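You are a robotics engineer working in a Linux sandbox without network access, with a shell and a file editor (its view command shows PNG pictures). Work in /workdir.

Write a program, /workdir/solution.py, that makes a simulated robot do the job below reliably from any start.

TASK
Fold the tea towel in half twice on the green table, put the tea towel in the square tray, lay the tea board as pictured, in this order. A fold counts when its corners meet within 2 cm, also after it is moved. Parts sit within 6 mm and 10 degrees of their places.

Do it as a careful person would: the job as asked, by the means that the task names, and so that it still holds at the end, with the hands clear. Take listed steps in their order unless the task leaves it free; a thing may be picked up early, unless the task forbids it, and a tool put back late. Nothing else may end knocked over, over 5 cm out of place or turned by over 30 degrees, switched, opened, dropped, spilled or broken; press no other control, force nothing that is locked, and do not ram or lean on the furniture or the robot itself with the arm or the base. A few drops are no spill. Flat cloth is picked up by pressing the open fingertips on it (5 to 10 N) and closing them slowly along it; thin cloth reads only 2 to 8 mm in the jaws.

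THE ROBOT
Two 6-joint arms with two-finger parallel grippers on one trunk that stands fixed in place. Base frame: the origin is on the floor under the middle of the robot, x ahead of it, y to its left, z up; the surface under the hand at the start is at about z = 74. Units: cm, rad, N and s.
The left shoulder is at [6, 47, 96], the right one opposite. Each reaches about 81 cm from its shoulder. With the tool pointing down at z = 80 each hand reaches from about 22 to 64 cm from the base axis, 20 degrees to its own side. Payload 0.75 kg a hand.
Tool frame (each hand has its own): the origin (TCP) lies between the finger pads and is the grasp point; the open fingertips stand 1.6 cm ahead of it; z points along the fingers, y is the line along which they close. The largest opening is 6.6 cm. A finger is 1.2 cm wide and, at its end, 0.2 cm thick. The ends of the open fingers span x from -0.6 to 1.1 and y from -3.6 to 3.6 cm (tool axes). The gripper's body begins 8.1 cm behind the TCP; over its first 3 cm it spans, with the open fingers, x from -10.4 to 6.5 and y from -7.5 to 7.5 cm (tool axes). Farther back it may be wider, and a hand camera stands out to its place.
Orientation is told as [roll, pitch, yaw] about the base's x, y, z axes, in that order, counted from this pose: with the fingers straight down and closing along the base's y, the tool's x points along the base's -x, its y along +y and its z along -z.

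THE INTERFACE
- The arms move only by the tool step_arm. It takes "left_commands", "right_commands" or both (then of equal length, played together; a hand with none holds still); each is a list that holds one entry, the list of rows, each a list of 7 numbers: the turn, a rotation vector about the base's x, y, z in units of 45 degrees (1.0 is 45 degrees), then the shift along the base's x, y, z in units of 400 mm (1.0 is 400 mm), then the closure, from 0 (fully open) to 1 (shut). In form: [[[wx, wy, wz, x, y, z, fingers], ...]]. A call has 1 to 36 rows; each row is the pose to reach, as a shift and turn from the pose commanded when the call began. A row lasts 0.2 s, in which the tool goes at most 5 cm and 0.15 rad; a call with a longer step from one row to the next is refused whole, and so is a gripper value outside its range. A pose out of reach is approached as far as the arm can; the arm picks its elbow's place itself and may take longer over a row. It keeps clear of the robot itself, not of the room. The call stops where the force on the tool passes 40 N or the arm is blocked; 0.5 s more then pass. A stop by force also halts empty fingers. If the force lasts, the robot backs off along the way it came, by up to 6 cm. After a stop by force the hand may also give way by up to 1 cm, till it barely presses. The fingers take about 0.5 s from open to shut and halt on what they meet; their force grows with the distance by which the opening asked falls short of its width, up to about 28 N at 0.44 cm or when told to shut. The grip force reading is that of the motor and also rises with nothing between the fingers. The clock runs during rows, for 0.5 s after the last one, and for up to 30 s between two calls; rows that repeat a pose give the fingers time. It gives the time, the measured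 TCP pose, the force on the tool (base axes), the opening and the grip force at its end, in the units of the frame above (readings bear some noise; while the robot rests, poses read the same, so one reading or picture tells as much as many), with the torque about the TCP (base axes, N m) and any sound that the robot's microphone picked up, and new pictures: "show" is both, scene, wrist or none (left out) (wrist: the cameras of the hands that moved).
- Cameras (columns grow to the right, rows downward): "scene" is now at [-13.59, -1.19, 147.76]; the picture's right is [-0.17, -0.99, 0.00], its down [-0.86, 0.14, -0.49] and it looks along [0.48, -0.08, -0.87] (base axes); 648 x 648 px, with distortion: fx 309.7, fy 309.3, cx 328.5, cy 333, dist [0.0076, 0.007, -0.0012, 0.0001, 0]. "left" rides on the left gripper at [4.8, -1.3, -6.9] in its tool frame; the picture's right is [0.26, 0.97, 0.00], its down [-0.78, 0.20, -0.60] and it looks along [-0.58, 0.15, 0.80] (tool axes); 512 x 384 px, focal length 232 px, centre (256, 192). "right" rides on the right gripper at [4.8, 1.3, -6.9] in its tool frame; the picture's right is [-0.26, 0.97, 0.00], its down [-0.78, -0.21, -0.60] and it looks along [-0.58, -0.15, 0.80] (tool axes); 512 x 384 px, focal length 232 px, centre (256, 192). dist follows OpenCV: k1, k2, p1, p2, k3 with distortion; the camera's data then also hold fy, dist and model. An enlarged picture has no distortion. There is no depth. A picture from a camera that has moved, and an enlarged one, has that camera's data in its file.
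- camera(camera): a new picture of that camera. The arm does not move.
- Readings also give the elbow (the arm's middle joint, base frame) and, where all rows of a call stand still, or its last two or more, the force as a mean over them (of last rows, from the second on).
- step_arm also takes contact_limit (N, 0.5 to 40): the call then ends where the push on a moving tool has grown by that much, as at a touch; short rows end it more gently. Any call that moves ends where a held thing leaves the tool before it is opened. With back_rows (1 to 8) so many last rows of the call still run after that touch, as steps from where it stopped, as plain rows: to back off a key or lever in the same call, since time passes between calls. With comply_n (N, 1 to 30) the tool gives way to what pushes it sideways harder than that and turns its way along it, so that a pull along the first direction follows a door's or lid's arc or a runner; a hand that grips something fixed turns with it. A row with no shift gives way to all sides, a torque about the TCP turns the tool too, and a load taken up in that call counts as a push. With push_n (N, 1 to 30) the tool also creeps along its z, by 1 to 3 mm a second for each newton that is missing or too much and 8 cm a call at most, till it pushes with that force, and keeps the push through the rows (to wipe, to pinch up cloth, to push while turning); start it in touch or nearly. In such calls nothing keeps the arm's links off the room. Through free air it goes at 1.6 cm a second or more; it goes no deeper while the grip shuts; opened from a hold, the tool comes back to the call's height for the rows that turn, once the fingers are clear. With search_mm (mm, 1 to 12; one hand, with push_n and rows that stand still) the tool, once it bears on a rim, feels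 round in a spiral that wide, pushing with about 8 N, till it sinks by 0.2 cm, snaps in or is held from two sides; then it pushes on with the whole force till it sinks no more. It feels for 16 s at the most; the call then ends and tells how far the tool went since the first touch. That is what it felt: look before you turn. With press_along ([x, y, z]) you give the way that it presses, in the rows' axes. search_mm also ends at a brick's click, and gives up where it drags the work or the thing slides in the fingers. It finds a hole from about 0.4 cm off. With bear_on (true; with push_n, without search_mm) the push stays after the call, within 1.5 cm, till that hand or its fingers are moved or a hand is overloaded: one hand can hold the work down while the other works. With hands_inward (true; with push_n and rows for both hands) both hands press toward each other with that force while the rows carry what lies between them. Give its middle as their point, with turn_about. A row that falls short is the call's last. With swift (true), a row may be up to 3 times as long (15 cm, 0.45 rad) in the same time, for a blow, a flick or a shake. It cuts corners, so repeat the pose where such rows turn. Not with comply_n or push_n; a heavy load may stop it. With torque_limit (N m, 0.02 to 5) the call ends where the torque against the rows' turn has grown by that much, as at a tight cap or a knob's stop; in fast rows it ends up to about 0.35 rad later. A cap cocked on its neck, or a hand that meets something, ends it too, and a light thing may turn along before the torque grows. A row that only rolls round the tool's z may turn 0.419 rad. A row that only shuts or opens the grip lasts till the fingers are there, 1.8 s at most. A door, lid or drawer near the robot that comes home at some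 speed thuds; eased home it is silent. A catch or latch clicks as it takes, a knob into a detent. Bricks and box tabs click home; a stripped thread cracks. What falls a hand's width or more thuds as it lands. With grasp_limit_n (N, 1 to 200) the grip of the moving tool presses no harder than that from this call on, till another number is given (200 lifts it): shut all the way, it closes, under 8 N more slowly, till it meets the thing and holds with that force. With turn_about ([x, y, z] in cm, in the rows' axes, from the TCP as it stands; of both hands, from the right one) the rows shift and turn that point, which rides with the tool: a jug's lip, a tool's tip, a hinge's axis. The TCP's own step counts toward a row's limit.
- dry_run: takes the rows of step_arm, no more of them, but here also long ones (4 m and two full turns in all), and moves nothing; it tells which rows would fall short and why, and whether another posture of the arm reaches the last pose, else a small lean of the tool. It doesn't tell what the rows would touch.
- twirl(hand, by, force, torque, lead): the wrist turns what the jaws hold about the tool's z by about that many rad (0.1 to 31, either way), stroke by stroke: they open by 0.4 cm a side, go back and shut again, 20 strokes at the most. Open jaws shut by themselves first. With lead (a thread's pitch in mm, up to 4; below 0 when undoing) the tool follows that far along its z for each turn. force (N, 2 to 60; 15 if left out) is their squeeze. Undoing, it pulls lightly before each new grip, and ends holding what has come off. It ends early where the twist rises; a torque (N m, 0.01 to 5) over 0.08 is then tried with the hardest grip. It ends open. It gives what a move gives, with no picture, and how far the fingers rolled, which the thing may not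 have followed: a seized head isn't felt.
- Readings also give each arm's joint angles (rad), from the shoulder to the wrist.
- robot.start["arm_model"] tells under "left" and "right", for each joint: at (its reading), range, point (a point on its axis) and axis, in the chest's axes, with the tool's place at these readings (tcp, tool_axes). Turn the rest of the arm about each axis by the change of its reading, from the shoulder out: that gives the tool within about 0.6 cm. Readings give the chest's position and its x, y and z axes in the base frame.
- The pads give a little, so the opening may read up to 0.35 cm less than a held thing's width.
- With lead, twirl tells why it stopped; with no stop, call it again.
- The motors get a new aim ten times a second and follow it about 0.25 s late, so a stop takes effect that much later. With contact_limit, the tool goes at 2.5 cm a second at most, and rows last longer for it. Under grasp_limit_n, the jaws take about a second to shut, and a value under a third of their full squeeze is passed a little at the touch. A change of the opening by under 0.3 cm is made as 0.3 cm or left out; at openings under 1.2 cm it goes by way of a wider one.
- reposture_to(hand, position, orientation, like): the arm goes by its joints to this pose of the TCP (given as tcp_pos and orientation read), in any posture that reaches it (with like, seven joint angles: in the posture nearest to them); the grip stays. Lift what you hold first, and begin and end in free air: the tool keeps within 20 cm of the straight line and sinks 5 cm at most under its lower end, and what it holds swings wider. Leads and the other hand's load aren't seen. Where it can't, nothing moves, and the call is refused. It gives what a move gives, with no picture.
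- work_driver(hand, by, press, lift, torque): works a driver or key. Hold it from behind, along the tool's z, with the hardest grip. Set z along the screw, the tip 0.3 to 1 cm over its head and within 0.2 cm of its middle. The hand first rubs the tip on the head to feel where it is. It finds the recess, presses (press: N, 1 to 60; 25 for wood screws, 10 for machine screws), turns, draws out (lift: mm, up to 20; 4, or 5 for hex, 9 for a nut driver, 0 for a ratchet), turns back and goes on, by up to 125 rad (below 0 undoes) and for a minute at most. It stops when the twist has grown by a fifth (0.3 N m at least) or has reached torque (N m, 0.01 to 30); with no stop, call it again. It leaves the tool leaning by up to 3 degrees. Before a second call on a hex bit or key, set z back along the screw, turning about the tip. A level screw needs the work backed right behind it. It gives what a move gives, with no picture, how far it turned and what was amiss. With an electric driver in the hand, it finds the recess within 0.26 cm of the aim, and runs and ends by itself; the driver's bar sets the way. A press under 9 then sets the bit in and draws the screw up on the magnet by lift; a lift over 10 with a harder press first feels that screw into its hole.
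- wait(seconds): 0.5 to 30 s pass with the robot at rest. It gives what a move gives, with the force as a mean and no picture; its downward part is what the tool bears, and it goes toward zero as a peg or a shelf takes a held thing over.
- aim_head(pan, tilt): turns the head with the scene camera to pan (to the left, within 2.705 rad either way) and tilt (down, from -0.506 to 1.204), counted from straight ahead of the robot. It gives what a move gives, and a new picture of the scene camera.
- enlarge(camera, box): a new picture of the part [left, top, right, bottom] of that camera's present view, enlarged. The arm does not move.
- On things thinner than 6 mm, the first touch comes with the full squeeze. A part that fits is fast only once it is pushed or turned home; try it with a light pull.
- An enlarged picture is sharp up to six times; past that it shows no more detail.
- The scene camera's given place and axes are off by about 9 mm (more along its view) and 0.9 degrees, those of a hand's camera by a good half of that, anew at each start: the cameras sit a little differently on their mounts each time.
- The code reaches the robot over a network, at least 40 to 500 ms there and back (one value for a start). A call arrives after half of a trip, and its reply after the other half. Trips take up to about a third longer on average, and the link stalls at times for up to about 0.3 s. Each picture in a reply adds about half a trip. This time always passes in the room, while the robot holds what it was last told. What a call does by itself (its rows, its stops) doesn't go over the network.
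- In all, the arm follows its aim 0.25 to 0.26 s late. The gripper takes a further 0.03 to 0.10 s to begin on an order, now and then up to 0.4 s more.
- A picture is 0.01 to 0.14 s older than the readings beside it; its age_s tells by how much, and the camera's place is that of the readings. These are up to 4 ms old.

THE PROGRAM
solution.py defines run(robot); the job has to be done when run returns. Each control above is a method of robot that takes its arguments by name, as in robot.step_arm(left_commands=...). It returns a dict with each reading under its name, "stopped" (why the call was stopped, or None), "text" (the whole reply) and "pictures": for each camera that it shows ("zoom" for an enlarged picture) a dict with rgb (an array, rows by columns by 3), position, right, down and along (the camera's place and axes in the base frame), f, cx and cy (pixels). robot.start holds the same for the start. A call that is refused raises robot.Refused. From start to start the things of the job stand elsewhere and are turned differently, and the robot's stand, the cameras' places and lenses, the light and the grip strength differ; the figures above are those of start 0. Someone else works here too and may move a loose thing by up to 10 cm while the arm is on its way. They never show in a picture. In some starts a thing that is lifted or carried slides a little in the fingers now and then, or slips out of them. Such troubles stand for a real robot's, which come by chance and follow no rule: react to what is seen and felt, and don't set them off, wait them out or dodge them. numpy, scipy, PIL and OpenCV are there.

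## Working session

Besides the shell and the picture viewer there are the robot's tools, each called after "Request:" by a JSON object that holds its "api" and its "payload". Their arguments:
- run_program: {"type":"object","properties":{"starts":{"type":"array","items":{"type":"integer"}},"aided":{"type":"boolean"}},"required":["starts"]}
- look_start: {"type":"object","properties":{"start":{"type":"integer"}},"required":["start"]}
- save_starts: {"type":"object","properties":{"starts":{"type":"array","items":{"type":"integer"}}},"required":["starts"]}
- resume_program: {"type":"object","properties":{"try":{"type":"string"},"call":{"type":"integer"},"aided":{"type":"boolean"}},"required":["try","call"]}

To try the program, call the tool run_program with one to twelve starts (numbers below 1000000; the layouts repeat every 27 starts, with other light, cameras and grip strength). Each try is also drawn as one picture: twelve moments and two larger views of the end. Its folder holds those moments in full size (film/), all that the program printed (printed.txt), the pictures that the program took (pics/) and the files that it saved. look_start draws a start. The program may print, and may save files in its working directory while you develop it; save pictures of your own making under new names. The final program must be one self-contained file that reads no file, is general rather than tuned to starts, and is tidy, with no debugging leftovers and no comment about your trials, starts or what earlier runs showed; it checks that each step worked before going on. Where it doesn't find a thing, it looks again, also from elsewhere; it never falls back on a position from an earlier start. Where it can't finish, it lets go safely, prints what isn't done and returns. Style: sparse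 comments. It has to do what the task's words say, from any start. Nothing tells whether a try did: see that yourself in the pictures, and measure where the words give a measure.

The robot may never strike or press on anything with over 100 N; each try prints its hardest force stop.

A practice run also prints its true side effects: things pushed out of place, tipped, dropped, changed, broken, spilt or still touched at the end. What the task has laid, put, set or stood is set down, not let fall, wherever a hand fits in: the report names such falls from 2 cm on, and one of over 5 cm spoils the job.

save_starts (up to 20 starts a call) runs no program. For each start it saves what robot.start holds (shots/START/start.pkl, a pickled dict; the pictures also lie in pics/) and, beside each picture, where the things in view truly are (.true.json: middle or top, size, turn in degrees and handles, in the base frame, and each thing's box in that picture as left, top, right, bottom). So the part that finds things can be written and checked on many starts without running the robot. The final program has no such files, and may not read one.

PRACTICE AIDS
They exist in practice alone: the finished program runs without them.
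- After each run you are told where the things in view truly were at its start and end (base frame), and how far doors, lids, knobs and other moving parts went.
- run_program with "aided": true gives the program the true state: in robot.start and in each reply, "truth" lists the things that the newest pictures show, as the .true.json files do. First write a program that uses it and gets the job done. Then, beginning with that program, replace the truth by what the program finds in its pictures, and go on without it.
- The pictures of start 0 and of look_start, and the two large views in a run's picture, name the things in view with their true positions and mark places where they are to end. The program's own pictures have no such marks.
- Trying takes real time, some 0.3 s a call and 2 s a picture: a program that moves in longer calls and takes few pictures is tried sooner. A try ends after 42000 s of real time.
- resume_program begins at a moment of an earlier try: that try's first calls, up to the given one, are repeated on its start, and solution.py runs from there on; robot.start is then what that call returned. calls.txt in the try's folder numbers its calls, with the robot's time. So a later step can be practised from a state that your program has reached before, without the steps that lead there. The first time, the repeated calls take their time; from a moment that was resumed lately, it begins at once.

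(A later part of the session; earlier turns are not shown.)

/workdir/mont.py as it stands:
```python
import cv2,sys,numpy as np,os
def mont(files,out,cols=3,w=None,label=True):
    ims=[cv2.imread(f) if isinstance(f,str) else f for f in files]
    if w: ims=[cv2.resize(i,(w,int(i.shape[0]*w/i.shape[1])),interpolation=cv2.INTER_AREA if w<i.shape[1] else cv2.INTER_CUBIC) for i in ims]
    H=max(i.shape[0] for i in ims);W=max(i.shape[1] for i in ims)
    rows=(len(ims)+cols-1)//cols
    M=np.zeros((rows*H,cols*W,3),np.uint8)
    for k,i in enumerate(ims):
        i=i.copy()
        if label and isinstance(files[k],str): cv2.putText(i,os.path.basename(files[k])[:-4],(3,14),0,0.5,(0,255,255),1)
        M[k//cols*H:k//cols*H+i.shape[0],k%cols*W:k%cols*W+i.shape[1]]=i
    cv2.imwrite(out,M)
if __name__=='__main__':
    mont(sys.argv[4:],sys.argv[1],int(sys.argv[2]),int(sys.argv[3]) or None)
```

```bash
cd /workdir && ls && wc -l src/*.py && sed -n '/# ---- into the tray/,$p' src/h_folder.py
```

```text
L.py
all27.py
all27.txt
all27b.txt
all27c.txt
an60.py
body.py
body2.py
body3.py
build.sh
calfit.py
calmod.py
calmod2.py
calplan.py
calrep.py
col.py
cv.py
d1.py
d10.py
d11.py
d12.py
d13.py
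d14.py
d15.py
d16.py
d17.py
d18.py
d19.py
d2.py
d20.py
d21.py
d22.py
d23.py
d24.py
d25.py
d26.py
d27.py
d27.txt
d28.py
d29.py
d3.py
d30.py
d31.py
d32.py
d33.py
d4.py
d5.py
d6.py
d7.py
d8.py
d9.py
data
det.py
dry.py
dry2.py
e1.py
e_a.py
ed.py
exp
f1log.py
f1v.py
f2.sh
f2abs.py
f2log.py
fake.py
ff.py
fl.py
fr.py
fz.py
kin.py
kinfit.py
last.sh
lay.py
lg.sh
log.txt
mont.py
names.py
obs.pkl
off.py
p.py
pick.py
pics
plans.py
potp.py
prof.py
pv.pkl
pv.py
r.sh
runs
sc.py
seq.py
sh.py
shots
show_truth.py
sight.pkl
solution.py
spv.py
sq.py
src
src_078
src_079
src_080
src_083
src_088
src_089
start0
stv.py
sv.py
t.py
tl.py
tp.py
tp2.py
tp3.py
tp4.py
tv.py
var.txt
vis.py
wl.py
wm.py
wm2.py
wm3.py
zones.py
zz.py
   462 src/a_core.py
   195 src/b_board.py
   175 src/c_things.py
   188 src/d_scene.py
   169 src/e_porter.py
   383 src/f_hands.py
   208 src/g_cloth.py
   954 src/h_folder.py
    41 src/i_main.py
  2775 total
```

```bash
cd /workdir && cat tl.py && cat exp/r24.py && cat exp/e18.py | head -220
```

```text
import sys,glob,cv2,numpy as np,os
from mont import mont
run=sys.argv[1]; tags=sys.argv[2].split(','); ims=[]
for s in sys.argv[3:]:
    d=f'runs/{run}_start{s}'; fs=sorted(glob.glob(d+'/s[0-9]*.png'),key=lambda f:int(os.path.basename(f)[1:].split('_')[0].split('.')[0]))
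    for t in tags:
        nxt=t.endswith('+'); t0=t.rstrip('+'); k=[i for i,f in enumerate(fs) if f.endswith('_'+t0+'.png')]
        if not k or k[-1]+nxt>=len(fs): ims.append(np.zeros((10,10,3),np.uint8)+0); ims[-1]=cv2.resize(ims[-1],(W,W)); continue
        im=cv2.imread(fs[k[-1]+nxt]); W=int(os.environ.get('W',330))
        if t0[-1] in 'LR': im=np.uint8(255*(im[::-1,::-1]/255)**.5)
        im=cv2.resize(im,(W,W*im.shape[0]//im.shape[1]),interpolation=cv2.INTER_AREA); cv2.putText(im,s+' '+t,(5,16),0,.55,(0,255,255),2); ims.append(im)
mont(ims,'pics/a.png',int(os.environ.get('C',len(tags))))
CAP=[720,600]
def run(robot): whole(robot,560,2,board_until=0)
import os
def rel(rig,out=AHEAD,order=None):
    c=towel_truth(rig); d=c[:,:2]-c[:,:2].mean(0); o=dict(zip('TABU',order))
    return ' '.join(f'{n}({d[o[n]]@out:.1f},{d[o[n]]@left_of(out):.1f},z{c[o[n],2]-TABLE:.1f})' for n in 'ATUB')+' top %.1f'%(rig.robot.truth['tea towel']['top_z']-TABLE)
def layers(c0,far):
    d=c0[:,:2]-c0[:,:2].mean(0); s=1 if far=='right' else -1
    return [int(np.argmax(d@(s*np.array(w)))) for w in ([1,1],[-1,1],[-1,-1],[1,-1])]
def strip_rel(rig,o):
    c=towel_truth(rig); return f'T-A {np.round(c[o[0]]-c[o[1]],1)[:2]} U-B {np.round(c[o[3]]-c[o[2]],1)[:2]}'
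def absl(rig,o):
    c=towel_truth(rig)[o]-[0,0,TABLE]; return ' '.join(f'{n}({p[0]:.1f},{p[1]:.1f},z{p[2]:.1f})' for n,p in zip('ATUB',c[[1,0,3,2]]))
def say2(*a): print(*a); log('>>>',*a)
class Enough(Exception): pass
CAP=[1e9,1e9]
def start_number(): return int(os.getcwd().split('start')[-1].split('/')[0].split('_')[0]) if 'start' in os.getcwd() else 0
def instrument(robot,rig,scene,F,limit=1e9,cycles=9,shots=True):
    prep=F.prepare; S=dict(k=0,phase=0,last=0,cycle=0,spin=0.)
    def prepare():
        if robot.t>CAP[S['cycle']>1]: raise Enough()
        cl=prep(); S['k']+=1; save_state(rig,scene,f"st{robot.n+1:03d}",folder={k:getattr(F,k) for k in ('place','strip','square','headroom')},o=S.get('o'))
        log('   area %.2f'%(cl.area/TOWEL**2))
        return cl
    F.prepare=prepare
    def hook(name,f):
        g=getattr(F,name); setattr(F,name,lambda *a,**k:f(g,*a,**k))
    def carrying(g,grip,c): r=g(grip,c); S['spin']=r[1][1]; log('   carrying %.1f'%r[0],round(grip.pitch,2),round(grip.yaw,2),np.array(r[1][1:])); return r
    hook('plan_carrying',carrying)
    def turnplan(g,c):
        r=g(c)
        if S['phase']==2: log('   turning %.1f'%r[0],np.round(c,1).tolist(),r[1] and [(h[0],round(p.gather.pitch,2),round(p.entry.pitch,2),round(p.end.pitch,2),round(p.entry.yaw,2),round(p.end.yaw,2),np.abs(p.steps-TURN).max(0).round(2).tolist()) for h,p in r[1].items()])
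        return r
    hook('plan_turning',turnplan)
    def halving(g,c,far): r=g(c,far); S.setdefault('fars',{})[far]=r[0]; S['far']=min(S['fars'],key=S['fars'].get); log('   halving',far,r[0],r[2]); return r
    hook('plan_halving',halving)
    def slide(g,gr,s): log('   slide',[(h,x.xy,round(x.pitch,2),np.atleast_2d(s[h])[-1]) for h,x in gr.items()]); return g(gr,s)
    hook('slide',slide)
    def passes(g,*a):
        if robot.t>limit: raise Enough()
        return g(*a)
    hook('plan_spreading',passes)
    def spread(g):
        S['cycle']+=1
        if S['cycle']>cycles: raise Enough()
        k=S['k']; r=g(); say2('flat after',S['k']-k-1,'t',robot.t); return r
    hook('spread',spread)
    def shot(tag,wrists=''):
        if not shots: return
        hands=HANDS if S['phase']==2 else ['left']; tag=tag if S['phase']==2 else 't'+tag
        tp=[rig.position(h)+TIP*rig.axes(h)[:,2] for h in hands]; m=np.mean(tp,0); snap(rig,m[:2],tag,15,max(TABLE,m[2]-6))
        log('   @',tag,'jaws',*[rig.opening(h) for h in hands],'tips',*[np.round(p-[0,0,TABLE],1) for p in tp],absl(rig,S['o']))
        for h in hands:
            if h[0] in wrists: p=F.tips(h); snap(rig,p[:2],tag+h[0].upper(),6.5,p[2]+1.0,h)
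    def phase(n):
        def f(g,*a,**k):
            S['phase']=S['last']=n
            if n==1: S['c0']=towel_truth(rig); S['fars']={}; log('   before',mism(rig))
            try: return g(*a,**k)
            finally:
                S['phase']=0
                if n==1: S['o']=layers(S['c0'],S['far']); log('LAYERS',S['o'])
        return f
    hook('fold_once',phase(1)); hook('fold_again',phase(2)); hook('to_tray',phase(3))
    def stage(g,cl,len_):
        r=g(cl,len_); o=S['o']
        try: fl=cl.flaws(TOWEL/2,TOWEL/2); fl=f'{np.round(fl[0],1)} {fl[1]:.1f} {fl[2]:.1f} ev {cl.evenness():.2f} corners {np.round(cl.corners,1).tolist()}'
        except Trouble: fl='-'
        log('   @ stage',r,absl(rig,o),fl); m=mism(rig)
        say2(('','fold1','fold2','tray')[S['last']],'stage',r,*((m[1],strip_rel(rig,o)) if m[2]>20 else (m[-1],rel(rig,heading(S['spin']) if S['last']==3 else AHEAD,o))))
        if r and r==S.get('force'): S['force']=None; say2('FORCED redo'); return 0
        return r
    hook('stage',stage)
    def clamp(g,*a):
        r=g(*a); say2('jaws',[rig.opening(h) for h in a[0]]) if not r else log('   jaws',[rig.opening(h) for h in a[0]]); shot('took','l'); return r
    hook('clamp',clamp)
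    def enter(g,*a): r=g(*a); shot('in','lr'); return r
    hook('enter',enter)
    def flatten(g,*a):
        snap(rig,scene.tray[:2],'prepat',13,TRAY_FLOOR); say2('prepat',mism(rig)[-1],rel(rig,heading(S['spin']),S['o'])); return g(*a)
    hook('flatten',flatten)
    def follow(g,steps,**k):
        r=g(steps,**k)
        if S['phase']==2 and k.get('rows')==3: shot('rise','lr')
        if S['phase']==2 and k.get('rows')==4 or S['phase']==3 and k.get('speed')==1.8: shot('land')
        return r
    hook('follow',follow)
    def pressed(g,grips,push):
        r=g(grips,push)
        if S['phase']>=2: log('      press',*[np.round(F.tips(h)-at(x.xy,x.floor),2) for h,x in grips.items()])
        if S['phase']==3 and 'left' in grips and shots: p=F.tips('left'); snap(rig,p[:2],'toutL',6.5,p[2]+1.0,'left')
        return r
    hook('press',pressed)
    def taking(g,c): r=g(c); S['phase']==3 and log('   taking %.1f'%r[0],np.round(c,1).tolist()); return r
    hook('plan_taking',taking)
    global turning
    turn0=turning
    def turning(hand,grip,start,corners,steps):
        r=turn0(hand,grip,start,corners,steps)
        if S['phase']==2 and rig.closure['left']==1: log('   @ aim',hand,np.round(corners,2).tolist(),'start',start,'grip',grip.xy,'end',np.round(r[-1][0]+TIP*r[-1][1][:,2],2))
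        return r
    return S
def keep(rig,v,tag,**kw):
    cv2.imwrite(f'w{rig.robot.n:04d}_{tag}.jpg',v.rgb[...,::-1],[cv2.IMWRITE_JPEG_QUALITY,95]); pickle.dump(dict(f=v.f,centre=v.centre,position=v.position,axes=v.axes,green=v.green,**kw),open(f'w{rig.robot.n:04d}_{tag}.pkl','wb'))
def watch_board():
    trace(Porter,'take','carry','set_aside','search','judge','recheck','make_way')
    for name in ('set_down','travel'):
        def w(f,name=name):
            def g(self,*a):
                r=f(self,*a)
                if not r: log('   FAILED',name)
                return r
            return g
        setattr(Porter,name,w(getattr(Porter,name)))
    lk=Rig.look
    def look(self,*a,**k): self.robot.view=lk(self,*a,**k); return self.robot.view
    Rig.look=look
    for name in ('observe','in_hand'):
        def w(f,name=name):
            def g(self,hand,a,*b):
                r=f(self,hand,a,*b); kind=a if b else a.kind; exp=b[0] if b else a.foot; got=r[0] if b else (r.foot if r else None)
                t=true_of(self.rig,self.scene,kind,exp); keep(self.rig,self.rig.robot.view,name,kind=kind.name,exp=exp,true=t)
                log(f'   #{self.rig.robot.n} {name} {kind.name} exp',exp,'seen-exp',None if got is None else got-exp,'true-exp',t and t[0]-exp,'tilt',t and t[1],'lev %.1f'%np.degrees(norm(turn_vector(r[1]))) if b else '' if not r else f'{np.degrees(r.tilt):.1f} proof {r.proof:.2f}','open',self.rig.opening(hand))
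                return r
            return g
        setattr(Porter,name,w(getattr(Porter,name)))
    fb=Scene.follow_board
    def follow_board(self,view):
        b=self.board; fb(self,view); t=self.rig.robot.truth.get('bamboo tea board')
        if b is not self.board: log('   BOARD moved',self.board-b,'true-mine',t and np.array(t['centre'][:2])-self.rig.robot.gauge-self.board[:2])
    Scene.follow_board=follow_board
def board_only(robot):
    robot,rig,scene=begin(robot); watch_board(); P=Porter(rig,scene)
    try: P.lay_board()
    except Trouble as e: say2('trouble',e); give_up(rig)
    except Exception: log(traceback.format_exc()); print('crash'); give_up(rig)
    final_report(rig,scene); say2('t',robot.t)
def whole(robot,limit,cycles,shots=True,force=None,board_until=1e9):
    robot,rig,scene=begin(robot); watch_folder(); watch_board(); trace(Folder,'smooth','comb','swivel','retrieve','rub','iron','shift','take_end','hold_border'); trace(Porter,'pull')
    P=Porter(rig,scene); F=Folder(rig,scene,P); log('zone',F.place,F.strip,F.square); instrument(robot,rig,scene,F,limit,cycles,shots)['force']=force
    for step in (F.fold_and_stow,P.lay_board):
        if step==P.lay_board and robot.t>board_until: return
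        try: step()
        except Enough: say2('enough'); rig.park()
        except Trouble as e: say2('trouble',e); give_up(rig)
        except Exception: log(traceback.format_exc()); print('crash'); give_up(rig)
    final_report(rig,scene)
```

```bash
cd /workdir && grep -n "def \|# ----" src/h_folder.py && sed -n '1,330p' src/h_folder.py
```

```text
3:# ---------------------------------------------------------------- handling the towel
28:def touching(point, axes):
32:def holding(hand, xy, height, yaw, lean=np.zeros(2)):
42:def clamping(xy, height, yaw, pitch, roll):
48:def hand_gap(step):
53:def inward_lean(span):
58:def blend(first, last, part):
62:def cheapest(ways):
67:def folded(middle, length):
72:def lengthwise(corners):
76:def mirrored(point, corners):
83:def turning(hand, grip, start, corners, steps):
91:def headroom(swept):
109:    def pose(self, height=0.0):
114:    def lean(self):
117:    def moved(self, shift):
120:    def inside(self, hand, depth):
124:    def scooping(self, hand, depth, width):
139:    def sweep(self, hand, corners):
144:def poses(grips, height=0.0):
148:def together(left, right, gap=2.8):
157:    def __init__(self, rig, scene, porter):
166:    def plan_places(self):
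182:    def prepare(self):
193:    def map_room(self, without=()):
199:    def crowding(self, place, size):
203:    def time_used(self):
206:    def look(self, points, margin=3.0, floor=TABLE):
211:    def effort(self, steps, opening=4.0, apart=2.4, twist=1.0):
222:    def grips_at(self, hand, xy, yaw, turns=(0.0,), pitches=PITCHES, tilt=0.0, floor=TABLE):
228:    def follow(self, steps, **options):
232:    def lift(self, steps):
236:    def tips(self, hand):
240:    def holds(self, hand):
243:    def hover(self, grips, width):
247:    def press(self, grips, push):
255:    def press_true(self, grips, push):
268:    def gather(self, grips, narrow):
278:    def pinch(self, grips, width, least=0.08, attempts=3):
296:    def release(self, hands, width=3.0, sweep=np.zeros(2)):
303:    def unpinch(self, sweep):
317:    def leave(self, hands):
322:    def put_down(self):
334:    # ------------------------------------------------------------ spreading
336:    def fetch(self, cloth):
350:    def trail(self, hand):
363:    def spread_by_one(self, cloth, attempt):
379:    def hanging(self, ahead, height, span, tilt=0.0):
384:    def lifting(self, grips, middle):
402:    def raised(self, step):
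408:    def laying(self, span, sense):
432:    def plan_spreading(self, cloth, flip=False, crosswise=0.0):
435:        def ways(hand, index, sector):
457:    def span(self):
460:    def stretch(self):
471:    def spread_by_two(self, cloth, grips, sense, taut):
479:    def touches(self, hand, xy, floor=TABLE):
483:    def slide(self, grips, shifts):
494:    def smooth(self, cloth, tried):
519:    def rub(self, cloth, ear):
534:    def cure(self, cloth, tried):
552:    def drag(self, points, shifts):
554:        def reachable(hand, point, way):
564:    def swivel(self, cloth, sense):
573:    def comb(self, cloth):
588:    def lies_flat(self, cloth, leniency):
595:    def retrieve(self, cloth):
607:    def spread(self):
633:    def iron(self, cloth, diagonal, least, beyond):
643:    # ------------------------------------------------------------ folding
645:    def halving(self, grips, span, strip, far, bow, tilt):
650:        def step(xy, height, part, back=0.0):
661:    def plan_halving(self, cloth, far):
681:    def fold_once(self, cloth):
694:    def scoop(self, hand, grip, depths):
704:    def enter(self, arches, depths):
716:    def clamp(self, arches, depth, least, most=0.7):
724:    def hold_border(self, entry, least):
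734:    def withdraw(self, hands, width, lowest):
746:    def fit_turn(self, hand, grip, corners):
757:    def pages(self, hand, corners):
777:    def plan_turning(self, corners):
787:    def shift(self, corners, middle, least=0.9):
793:        def shifts(points, stretch):
806:    def take_end(self, pages, corners, least):
832:    def fold_again(self, cloth, attempt):
853:    # ------------------------------------------------------------ into the tray
855:    def carrying(self, grip, start, middle, spin, aside, stroke):
857:        def step(xy, height, yaw):
868:    def plan_taking(self, corners):
877:    def plan_carrying(self, grip, corners):
889:    def to_tray(self, cloth, attempt):
917:    def flatten(self, crest, inward):
923:    # ------------------------------------------------------------ all in turn
925:    def stage(self, cloth, leniency):
940:    def fold_and_stow(self):


# ---------------------------------------------------------------- handling the towel

PAD = np.array([0.5, 0.0, TIP])
SIDE = {"left": 1, "right": -1}
AHEAD = np.array([1.0, 0.0])
PRESSING = {"press_along": [0, 0, -1]}
PITCHES = np.radians([0, 12, 22, 30, 36, 42, 48, 54, -12, -22, -30])
DRIFT = 0.6
INSET = 3.6
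RIDGE_INSET, FLAP, TRAY_FLAP = 1.9, 2.8, 5.3
OUTSIDE, DEPTH, TRAY_DEPTH = -1.5, 2.0, 2.4
FIRST_DEPTHS = {"left": 1.4, "right": DEPTH}
HIDDEN = {"left": 0.6, "right": 0.0}
SHRINK = 0.6
SCOOP_ROLL, SCOOP_JAWS = 1.45, 3.8
SCOOP_PITCHES = {0.75: 0.0, 0.7: 0.1, 0.65: 0.2, 0.85: 0.4, 0.6: 0.8, 0.55: 1.6, 0.5: 3.0}
# The steps of turning an end over, as (part of the way, height, pitch, roll), and changes to them with their costs.
TURN = np.array([[0.08, 2.8, 0.78, 1.6], [0.28, 6.5, 1.05, 2.2], [0.48, 9.9, 1.2, 3.1], [0.68, 9.2, 1.2, 3.7],
                 [0.87, 6.0, 1.0, 4.0], [0.96, 3.4, 0.85, 4.15], [1.0, 1.6, 0.78, 4.2]])
DODGES = sorted((1.5 * rise + 4 * abs(pitch) - 4 * roll, (0, rise, pitch, roll))
                for rise, pitch, roll in product((0, 0.8, 1.6), (0, -0.1, 0.1, -0.2, 0.2, -0.35), (0, -0.3)))
TWIST = 1.9
PATIENCE = 2400


def touching(point, axes):
    return point - axes @ PAD, axes


def holding(hand, xy, height, yaw, lean=np.zeros(2)):
    """The pose with the fingertips at a point, leant along a vector and as much farther out as the reach needs."""
    point = at(xy, TABLE + height)
    leans = lean + np.arange(0, 1.3, 0.01)[:, None] * heading(bearing(hand, point))
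    fingers = at(unit(leans) * np.sin(norm(leans))[:, None], -np.cos(norm(leans)))
    stretch = norm(point - (HAND_LENGTH + TIP) * fingers - SHOULDER[hand])
    lean = leans[np.argmin(np.maximum(stretch - 2 * norm(leans), 56.6))]
    return touching(point, tool(yaw, norm(lean), angle_of(lean)))


def clamping(xy, height, yaw, pitch, roll):
    """The pose with the shut fingertips at a point, pointing along the yaw and rolled about themselves."""
    axes = tool(yaw, pitch, yaw) @ rz(roll)
    return at(xy, TABLE + height) - TIP * axes[:, 2], axes


def hand_gap(step):
    left, right = (position + gripper_points(4.0)[0] @ axes.T for position, axes in step.values())
    return cdist(left, right).min()


def inward_lean(span):
    """How far two hands have to lean toward each other to pinch a span apart without touching."""
    return np.clip(1.0 - 0.034 * span, 0.25, 0.75)


def blend(first, last, part):
    return first + part * (last - first)


def cheapest(ways):
    """Of ways that begin with their cost, the first that costs least."""
    return min(ways, key=lambda way: way[0])


def folded(middle, length):
    """The corners of the folded towel lying straight ahead: near left, near right, far right, far left."""
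    return middle + SQUARE[[1, 2, 3, 0]] * [length, TOWEL / 2]


def lengthwise(corners):
    return unit(corners[2:].mean(0) - corners[:2].mean(0))


def mirrored(point, corners):
    """Where a point near the near end comes to lie when that end is laid on the far one."""
    near_left, near_right, far_right, far_left = corners
    near, far = unit(near_right - near_left), unit(far_right - far_left)
    return far_left + ((point - near_left) @ near) * far - ((point - near_left) @ left_of(near)) * left_of(far)


def turning(hand, grip, start, corners, steps):
    """The poses of a hand that turns the near end over like a page; it comes down farther out, its other side up."""
    end = mirrored(start, corners) + [-0.8, 0.1 + 0.5 * SIDE[hand]]
    spin = wrap(angle_of(mirrored(start + heading(grip.yaw), corners) - mirrored(start, corners)) - grip.yaw)
    return [clamping(blend(start, end, part), height, grip.yaw + spin * part, pitch, -SIDE[hand] * roll)
            for part, height, pitch, roll in steps]


def headroom(swept):
    """How tall a thing may be at each place of the table while the hands go through some poses."""
    points = np.vstack([position + gripper_points(SCOOP_JAWS)[0] @ axes.T for position, axes in swept])
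    lowest = np.full(MAP.shape, 99, np.float32)
    np.minimum.at(lowest, MAP.index(points), points[:, 2] - TABLE - 1.3)
    return cv2.erode(lowest, disc(2.4 / MAP.step))


@dataclass
class Grip:
    """A place to pinch the cloth. The fingers close across the yaw and lean along it."""
    xy: np.ndarray
    yaw: float
    pitch: float = 0.0
    tilt: float = 0.0
    floor: float = TABLE
    roll: float = 0.0

    def pose(self, height=0.0):
        axes = turn(self.tilt * at(heading(self.yaw), 0.0)) @ tool(self.yaw, self.pitch, self.yaw) @ rz(self.roll)
        return touching(at(self.xy, self.floor + height + 0.6 * abs(np.sin(self.pitch))), axes)

    @property
    def lean(self):
        return self.pitch * heading(self.yaw)

    def moved(self, shift):
        return replace(self, xy=self.xy + shift)

    def inside(self, hand, depth):
        """The place of a finger in the arch that this grip has raised, some way inside the border."""
        return self.xy + (depth - RIDGE_INSET) * heading(self.yaw) - 0.2 * SIDE[hand] * left_of(heading(self.yaw))

    def scooping(self, hand, depth, width):
        """This grip rolled over its far finger, which then lies on the table in line with the arch."""
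        rolled = replace(self, roll=-SIDE[hand] * SCOOP_ROLL)
        middle = at(self.inside(hand, depth), TABLE - 0.3) + rolled.pose()[1] @ (PAD - [0, SIDE[hand] * width / 2, TIP])
        return replace(rolled, xy=middle[:2], floor=middle[2])


@dataclass
class Page:
    """A hand's part in the second fold: its grips that gather, enter and clamp, and its steps that turn the end over."""
    gather: Grip
    entry: Grip
    end: Grip
    steps: np.ndarray

    def sweep(self, hand, corners):
        scoops = [grip.scooping(hand, depth, SCOOP_JAWS).pose() for grip, depth in ((self.entry, OUTSIDE), (self.entry, DEPTH), (self.end, DEPTH))]
        return [self.gather.pose(), *scoops, *turning(hand, self.end, self.end.xy, corners, self.steps)]


def poses(grips, height=0.0):
    return {hand: grip.pose(height) for hand, grip in grips.items()}


def together(left, right, gap=2.8):
    """Join the costed grips of two hands into pairs that keep clear of each other, the best first."""
    pairs = sorted(((a + b, {"left": one, "right": two}) for a, one in left for b, two in right), key=lambda pair: pair[0])
    return (pair for pair in pairs if hand_gap(poses(pair[1])) > gap)


class Folder:
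    """Spreads the towel, folds it twice and lays it in the tray."""

    def __init__(self, rig, scene, porter):
        self.rig, self.scene, self.porter = rig, scene, porter
        self.place = scene.folding_place()
        self.map_room(scene.loose)
        self.strip, self.square, swept = self.plan_places()
        elbow_room = np.array([self.place[0] - 7, max(self.place[1], -5), 0])
        bare = within(at(self.place, 0.0), FOLDING_SIZE, MAP.xy) | within(elbow_room, np.array([22, 30]), MAP.xy)
        self.headroom = np.where(bare, 0, headroom(swept))

    def plan_places(self):
        """Where the towel lies best when folded once and twice, and the poses that the hands go through there."""
        grid = Grid((self.edge + TOWEL / 2 + 0.5, self.place[1] - 8), (self.place[0] + 2, self.place[1] + 11), 1.25)
        costs = np.array([[min(self.plan_turning(folded(xy, TOWEL))[0] + self.crowding(at(xy, 0.0), (TOWEL - 1, TOWEL / 2 - 1)), 30)
                           for xy in row] for row in grid.xy])
        costs += ndimage.gaussian_filter(costs, 1.0, mode="constant", cval=15)
        strip = grid.peak(-costs - 0.3 * norm(grid.xy - self.place + [2.3, 0]))
        squares = strip + TOWEL / 4 * AHEAD + Grid((-12, -6), (1, 7), 3).xy.reshape(-1, 2)
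        square = min(squares, key=lambda xy: 0.3 * norm(xy - strip - TOWEL / 4 * AHEAD) + self.crowding(at(xy, 0.0), (TOWEL / 2,) * 2)
                     + sum(min(self.plan_taking(folded(xy + [1, miss], TOWEL / 2))[0], 15) for miss in (-1.5, 1.5)))
        pages, (_, grip, helper) = self.plan_turning(folded(strip, TOWEL))[1], self.plan_taking(folded(square, TOWEL / 2))
        if not (pages and helper):
            raise Trouble("there is no room to fold the towel")
        swept = [pose for hand in HANDS for pose in pages[hand].sweep(hand, folded(strip, TOWEL))]
        return strip, square, swept + [helper.pose(), *(grip.scooping("left", depth, SCOOP_JAWS).pose() for depth in (OUTSIDE, TRAY_DEPTH))]

    def prepare(self):
        """Look over the table, clear the folding place and see how the towel lies."""
        self.scene.survey()
        spread = self.scene.towel.sum() * MAP.step ** 2 > 0.7 * TOWEL ** 2
        self.porter.clear(np.where(spread & grown(self.scene.towel, 2.5 / MAP.step), 0, self.headroom))
        self.map_room()
        if not self.scene.towel.any():
            raise Trouble("the towel is not in sight")
        outline = MAP.outline(self.scene.towel)
        return self.look(outline, floor=self.scene.floor(outline.mean(0)))

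    def map_room(self, without=()):
        heights = self.scene.heights(without, towel=0)
        self.room = Room(heights)
        self.free = MAP.distance_to((heights > TABLE) | ~self.scene.ground)
        self.edge = self.scene.front_edge(self.place[1])

    def crowding(self, place, size):
        """What it costs to let the towel cover a rectangle that comes near other things or the table's edge."""
        return 8 * max(0, 1.5 - self.free[within(place, np.array(size), MAP.xy)].min()) ** 2

    def time_used(self):
        return self.rig.reading["time_s"] / PATIENCE

    def look(self, points, margin=3.0, floor=TABLE):
        view = self.rig.look("scene", at(points, floor), margin)
        middle = (np.min(points, 0) + np.max(points, 0)) / 2
        return Cloth(view, middle, floor, grown(self.scene.pixels_of_things(view), 3), self.scene.ground)

    def effort(self, steps, opening=4.0, apart=2.4, twist=1.0):
        """What a series of poses of one or both hands costs; infinite if one is blocked or out of reach."""
        worst = max(strain(hand, *pose, twist) for step in steps for hand, pose in step.items())
        if worst > 1:
            return np.inf
        spare = min(self.room.spare(*pose, opening) for step in steps for pose in step.values())
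        gap = min(hand_gap(step) for step in steps) if len(steps[0]) == 2 else np.inf
        if spare < 0.1 or gap < apart:
            return np.inf
        return 1.5 * worst ** 2 + 3 * max(0, 1 - spare) + 0.5 * max(0, 4 - gap)

    def grips_at(self, hand, xy, yaw, turns=(0.0,), pitches=PITCHES, tilt=0.0, floor=TABLE):
        """The ways to pinch at a point with their costs, the best first."""
        grips = [(Grip(xy, yaw + turned, pitch, tilt, floor), 1.5 * abs(turned) + abs(pitch)) for turned in turns for pitch in pitches]
        ways = [(cost + self.effort([{hand: grip.pose()}]), grip) for grip, cost in grips]
        return sorted((way for way in ways if way[0] < np.inf), key=lambda way: way[0])

    def follow(self, steps, **options):
        """Go through poses; tells whether that went undisturbed."""
        return not self.rig.move({hand: [(*step[hand], None) for step in steps] for hand in steps[0]}, **options)

    def lift(self, steps):
        """Go through poses after a pinch. The first one takes the pressure off, so that the others are met."""
        return self.follow(steps[:1], speed=1.5) and self.follow(steps[1:], speed=2.5, spin=0.09)

    def tips(self, hand):
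        position, axes = self.rig.pose(hand)
        return position + axes @ PAD

    def holds(self, hand):
        return self.rig.closure[hand] == 1 and 0.08 < self.rig.opening(hand) < 2.0

    def hover(self, grips, width):
        near = all(norm(self.rig.position(hand) - grip.pose()[0]) < 8 for hand, grip in grips.items())
        self.rig.move({hand: [(*grip.pose(height), width) for height in (15, 4)[near:]] for hand, grip in grips.items()})

    def press(self, grips, push):
        """Bring the fingertips down on the cloth; tells whether nothing was in the way."""
        aims = {hand: replace(grip, xy=grip.xy - DRIFT * heading(bearing(hand, grip.xy))) for hand, grip in grips.items()}
        if not all(self.follow([poses(aims, height)], rows=2) for height in (2, 0.7)):
            return False
        self.rig.move({hand: [(None, None, None)] for hand in grips}, rows=5, push_n=push, **PRESSING)
        return all(self.tips(hand)[2] < grip.floor + 2.6 for hand, grip in grips.items())

    def press_true(self, grips, push):
        """Press on the cloth, again with a better aim if the fingertips came down beside their places."""
        rig, aims = self.rig, dict(grips)
        for left in (2, 1, 0):
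            if not self.press(aims, push):
                return False
            misses = {hand: self.tips(hand)[:2] - grips[hand].xy for hand in aims}
            aims = {hand: replace(aim, xy=aim.xy - 0.8 * misses[hand]) for hand, aim in aims.items()
                    if np.hypot(misses[hand] @ left_of(heading(aim.yaw)), 0.5 * misses[hand] @ heading(aim.yaw)) > 0.22}
            if not aims or not left:
                return True
            self.follow([{hand: (rig.position(hand) + 3 * UP, rig.axes(hand)) for hand in aims}], rows=2)

    def gather(self, grips, narrow):
        """Press the open fingertips on the cloth and close them part way; gives the grips on the arch that this raises."""
        rig = self.rig
        self.hover(grips, JAW)
        if not self.press_true(grips, 6.0):
            return None
        before = {hand: self.tips(hand)[:2] for hand in grips}
        rig.move({hand: [(None, None, narrow)] for hand in grips}, rows=5, push_n=6.0, grasp_limit_n=200, **PRESSING)
        return {hand: replace(grip, xy=grip.xy + self.tips(hand)[:2] - before[hand]) for hand, grip in grips.items()}

    def pinch(self, grips, width, least=0.08, attempts=3):
        """Press the open fingertips on the cloth and close them, till they hold at least some thickness."""
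        rig = self.rig
        self.hover(grips, width)
        empty = grips
        for attempt in range(attempts):
            if not self.press(empty, 6.0 + attempt):
                return False
            for _ in range(3):
                if not rig.move({hand: [(None, None, 0.0)] for hand in empty}, rows=int(2 + 1.2 * width), push_n=6.0 + attempt, grasp_limit_n=200, **PRESSING):
                    break
            empty = {hand: grip for hand, grip in empty.items() if not self.holds(hand) or rig.opening(hand) < least}
            if not empty:
                break
            rig.move({hand: [(rig.position(hand) + 3 * UP, None, None), (None, None, width + 0.4 * (attempt + 1))]
                      for hand in empty}, rows=2)
        return not empty

    def release(self, hands, width=3.0, sweep=np.zeros(2)):
        """Open the fingers, moving by sweep meanwhile, and take the hands away."""
        rig = self.rig
        dips = {hand: width / 2 * abs(rig.axes(hand)[2, 1]) for hand in hands}
        rig.move({hand: [(rig.position(hand) + at(sweep, dips[hand]), None, width)] for hand in hands}, rows=4)
        self.leave(hands)

    def unpinch(self, sweep):
        """Open the fingers while they press on the cloth and sweep on, which irons out what they held."""
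        rig = self.rig
        ends = {hand: rig.position(hand) + at(sweep, 0.0) for hand in HANDS}
        low = [hand for hand in HANDS if self.tips(hand)[2] < TABLE + 2
               and self.room.spare(ends[hand] - (self.tips(hand)[2] - TABLE - 0.5) * UP, rig.axes(hand), 4.0) > 0.3]
        if len(low) < 2:
            rig.move({hand: [(None, None, 3.0)] for hand in HANDS if hand not in low}, rows=4)
        if low:
            rig.move({hand: [(None, None, None)] for hand in low}, rows=4, push_n=3.0, **PRESSING)
            rig.move({hand: [(ends[hand] + (rig.position(hand) - ends[hand]) * UP, None, 4.0)] for hand in low},
                     rows=6, push_n=3.0, **PRESSING)
        self.leave(HANDS)

    def leave(self, hands):
        rig = self.rig
        rig.move({hand: [(rig.position(hand) + 3 * UP - 3 * rig.axes(hand)[:, 2], None, None)] for hand in hands}, rows=2)
        rig.park()

    def put_down(self):
        """Lay down whatever the hands still hold, on the folding place."""
        rig = self.rig
        hands = [hand for hand in HANDS if self.holds(hand)]
        if len(hands) == 1 and self.tips(hands[0])[2] > TABLE + 8:
            rig.park([other(hands[0])])
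            return self.trail(hands[0])
        if hands:
            rig.move({hand: [(rig.position(hand) - max(self.tips(hand)[2] - TABLE - 2, 0) * UP, None, None)]
```

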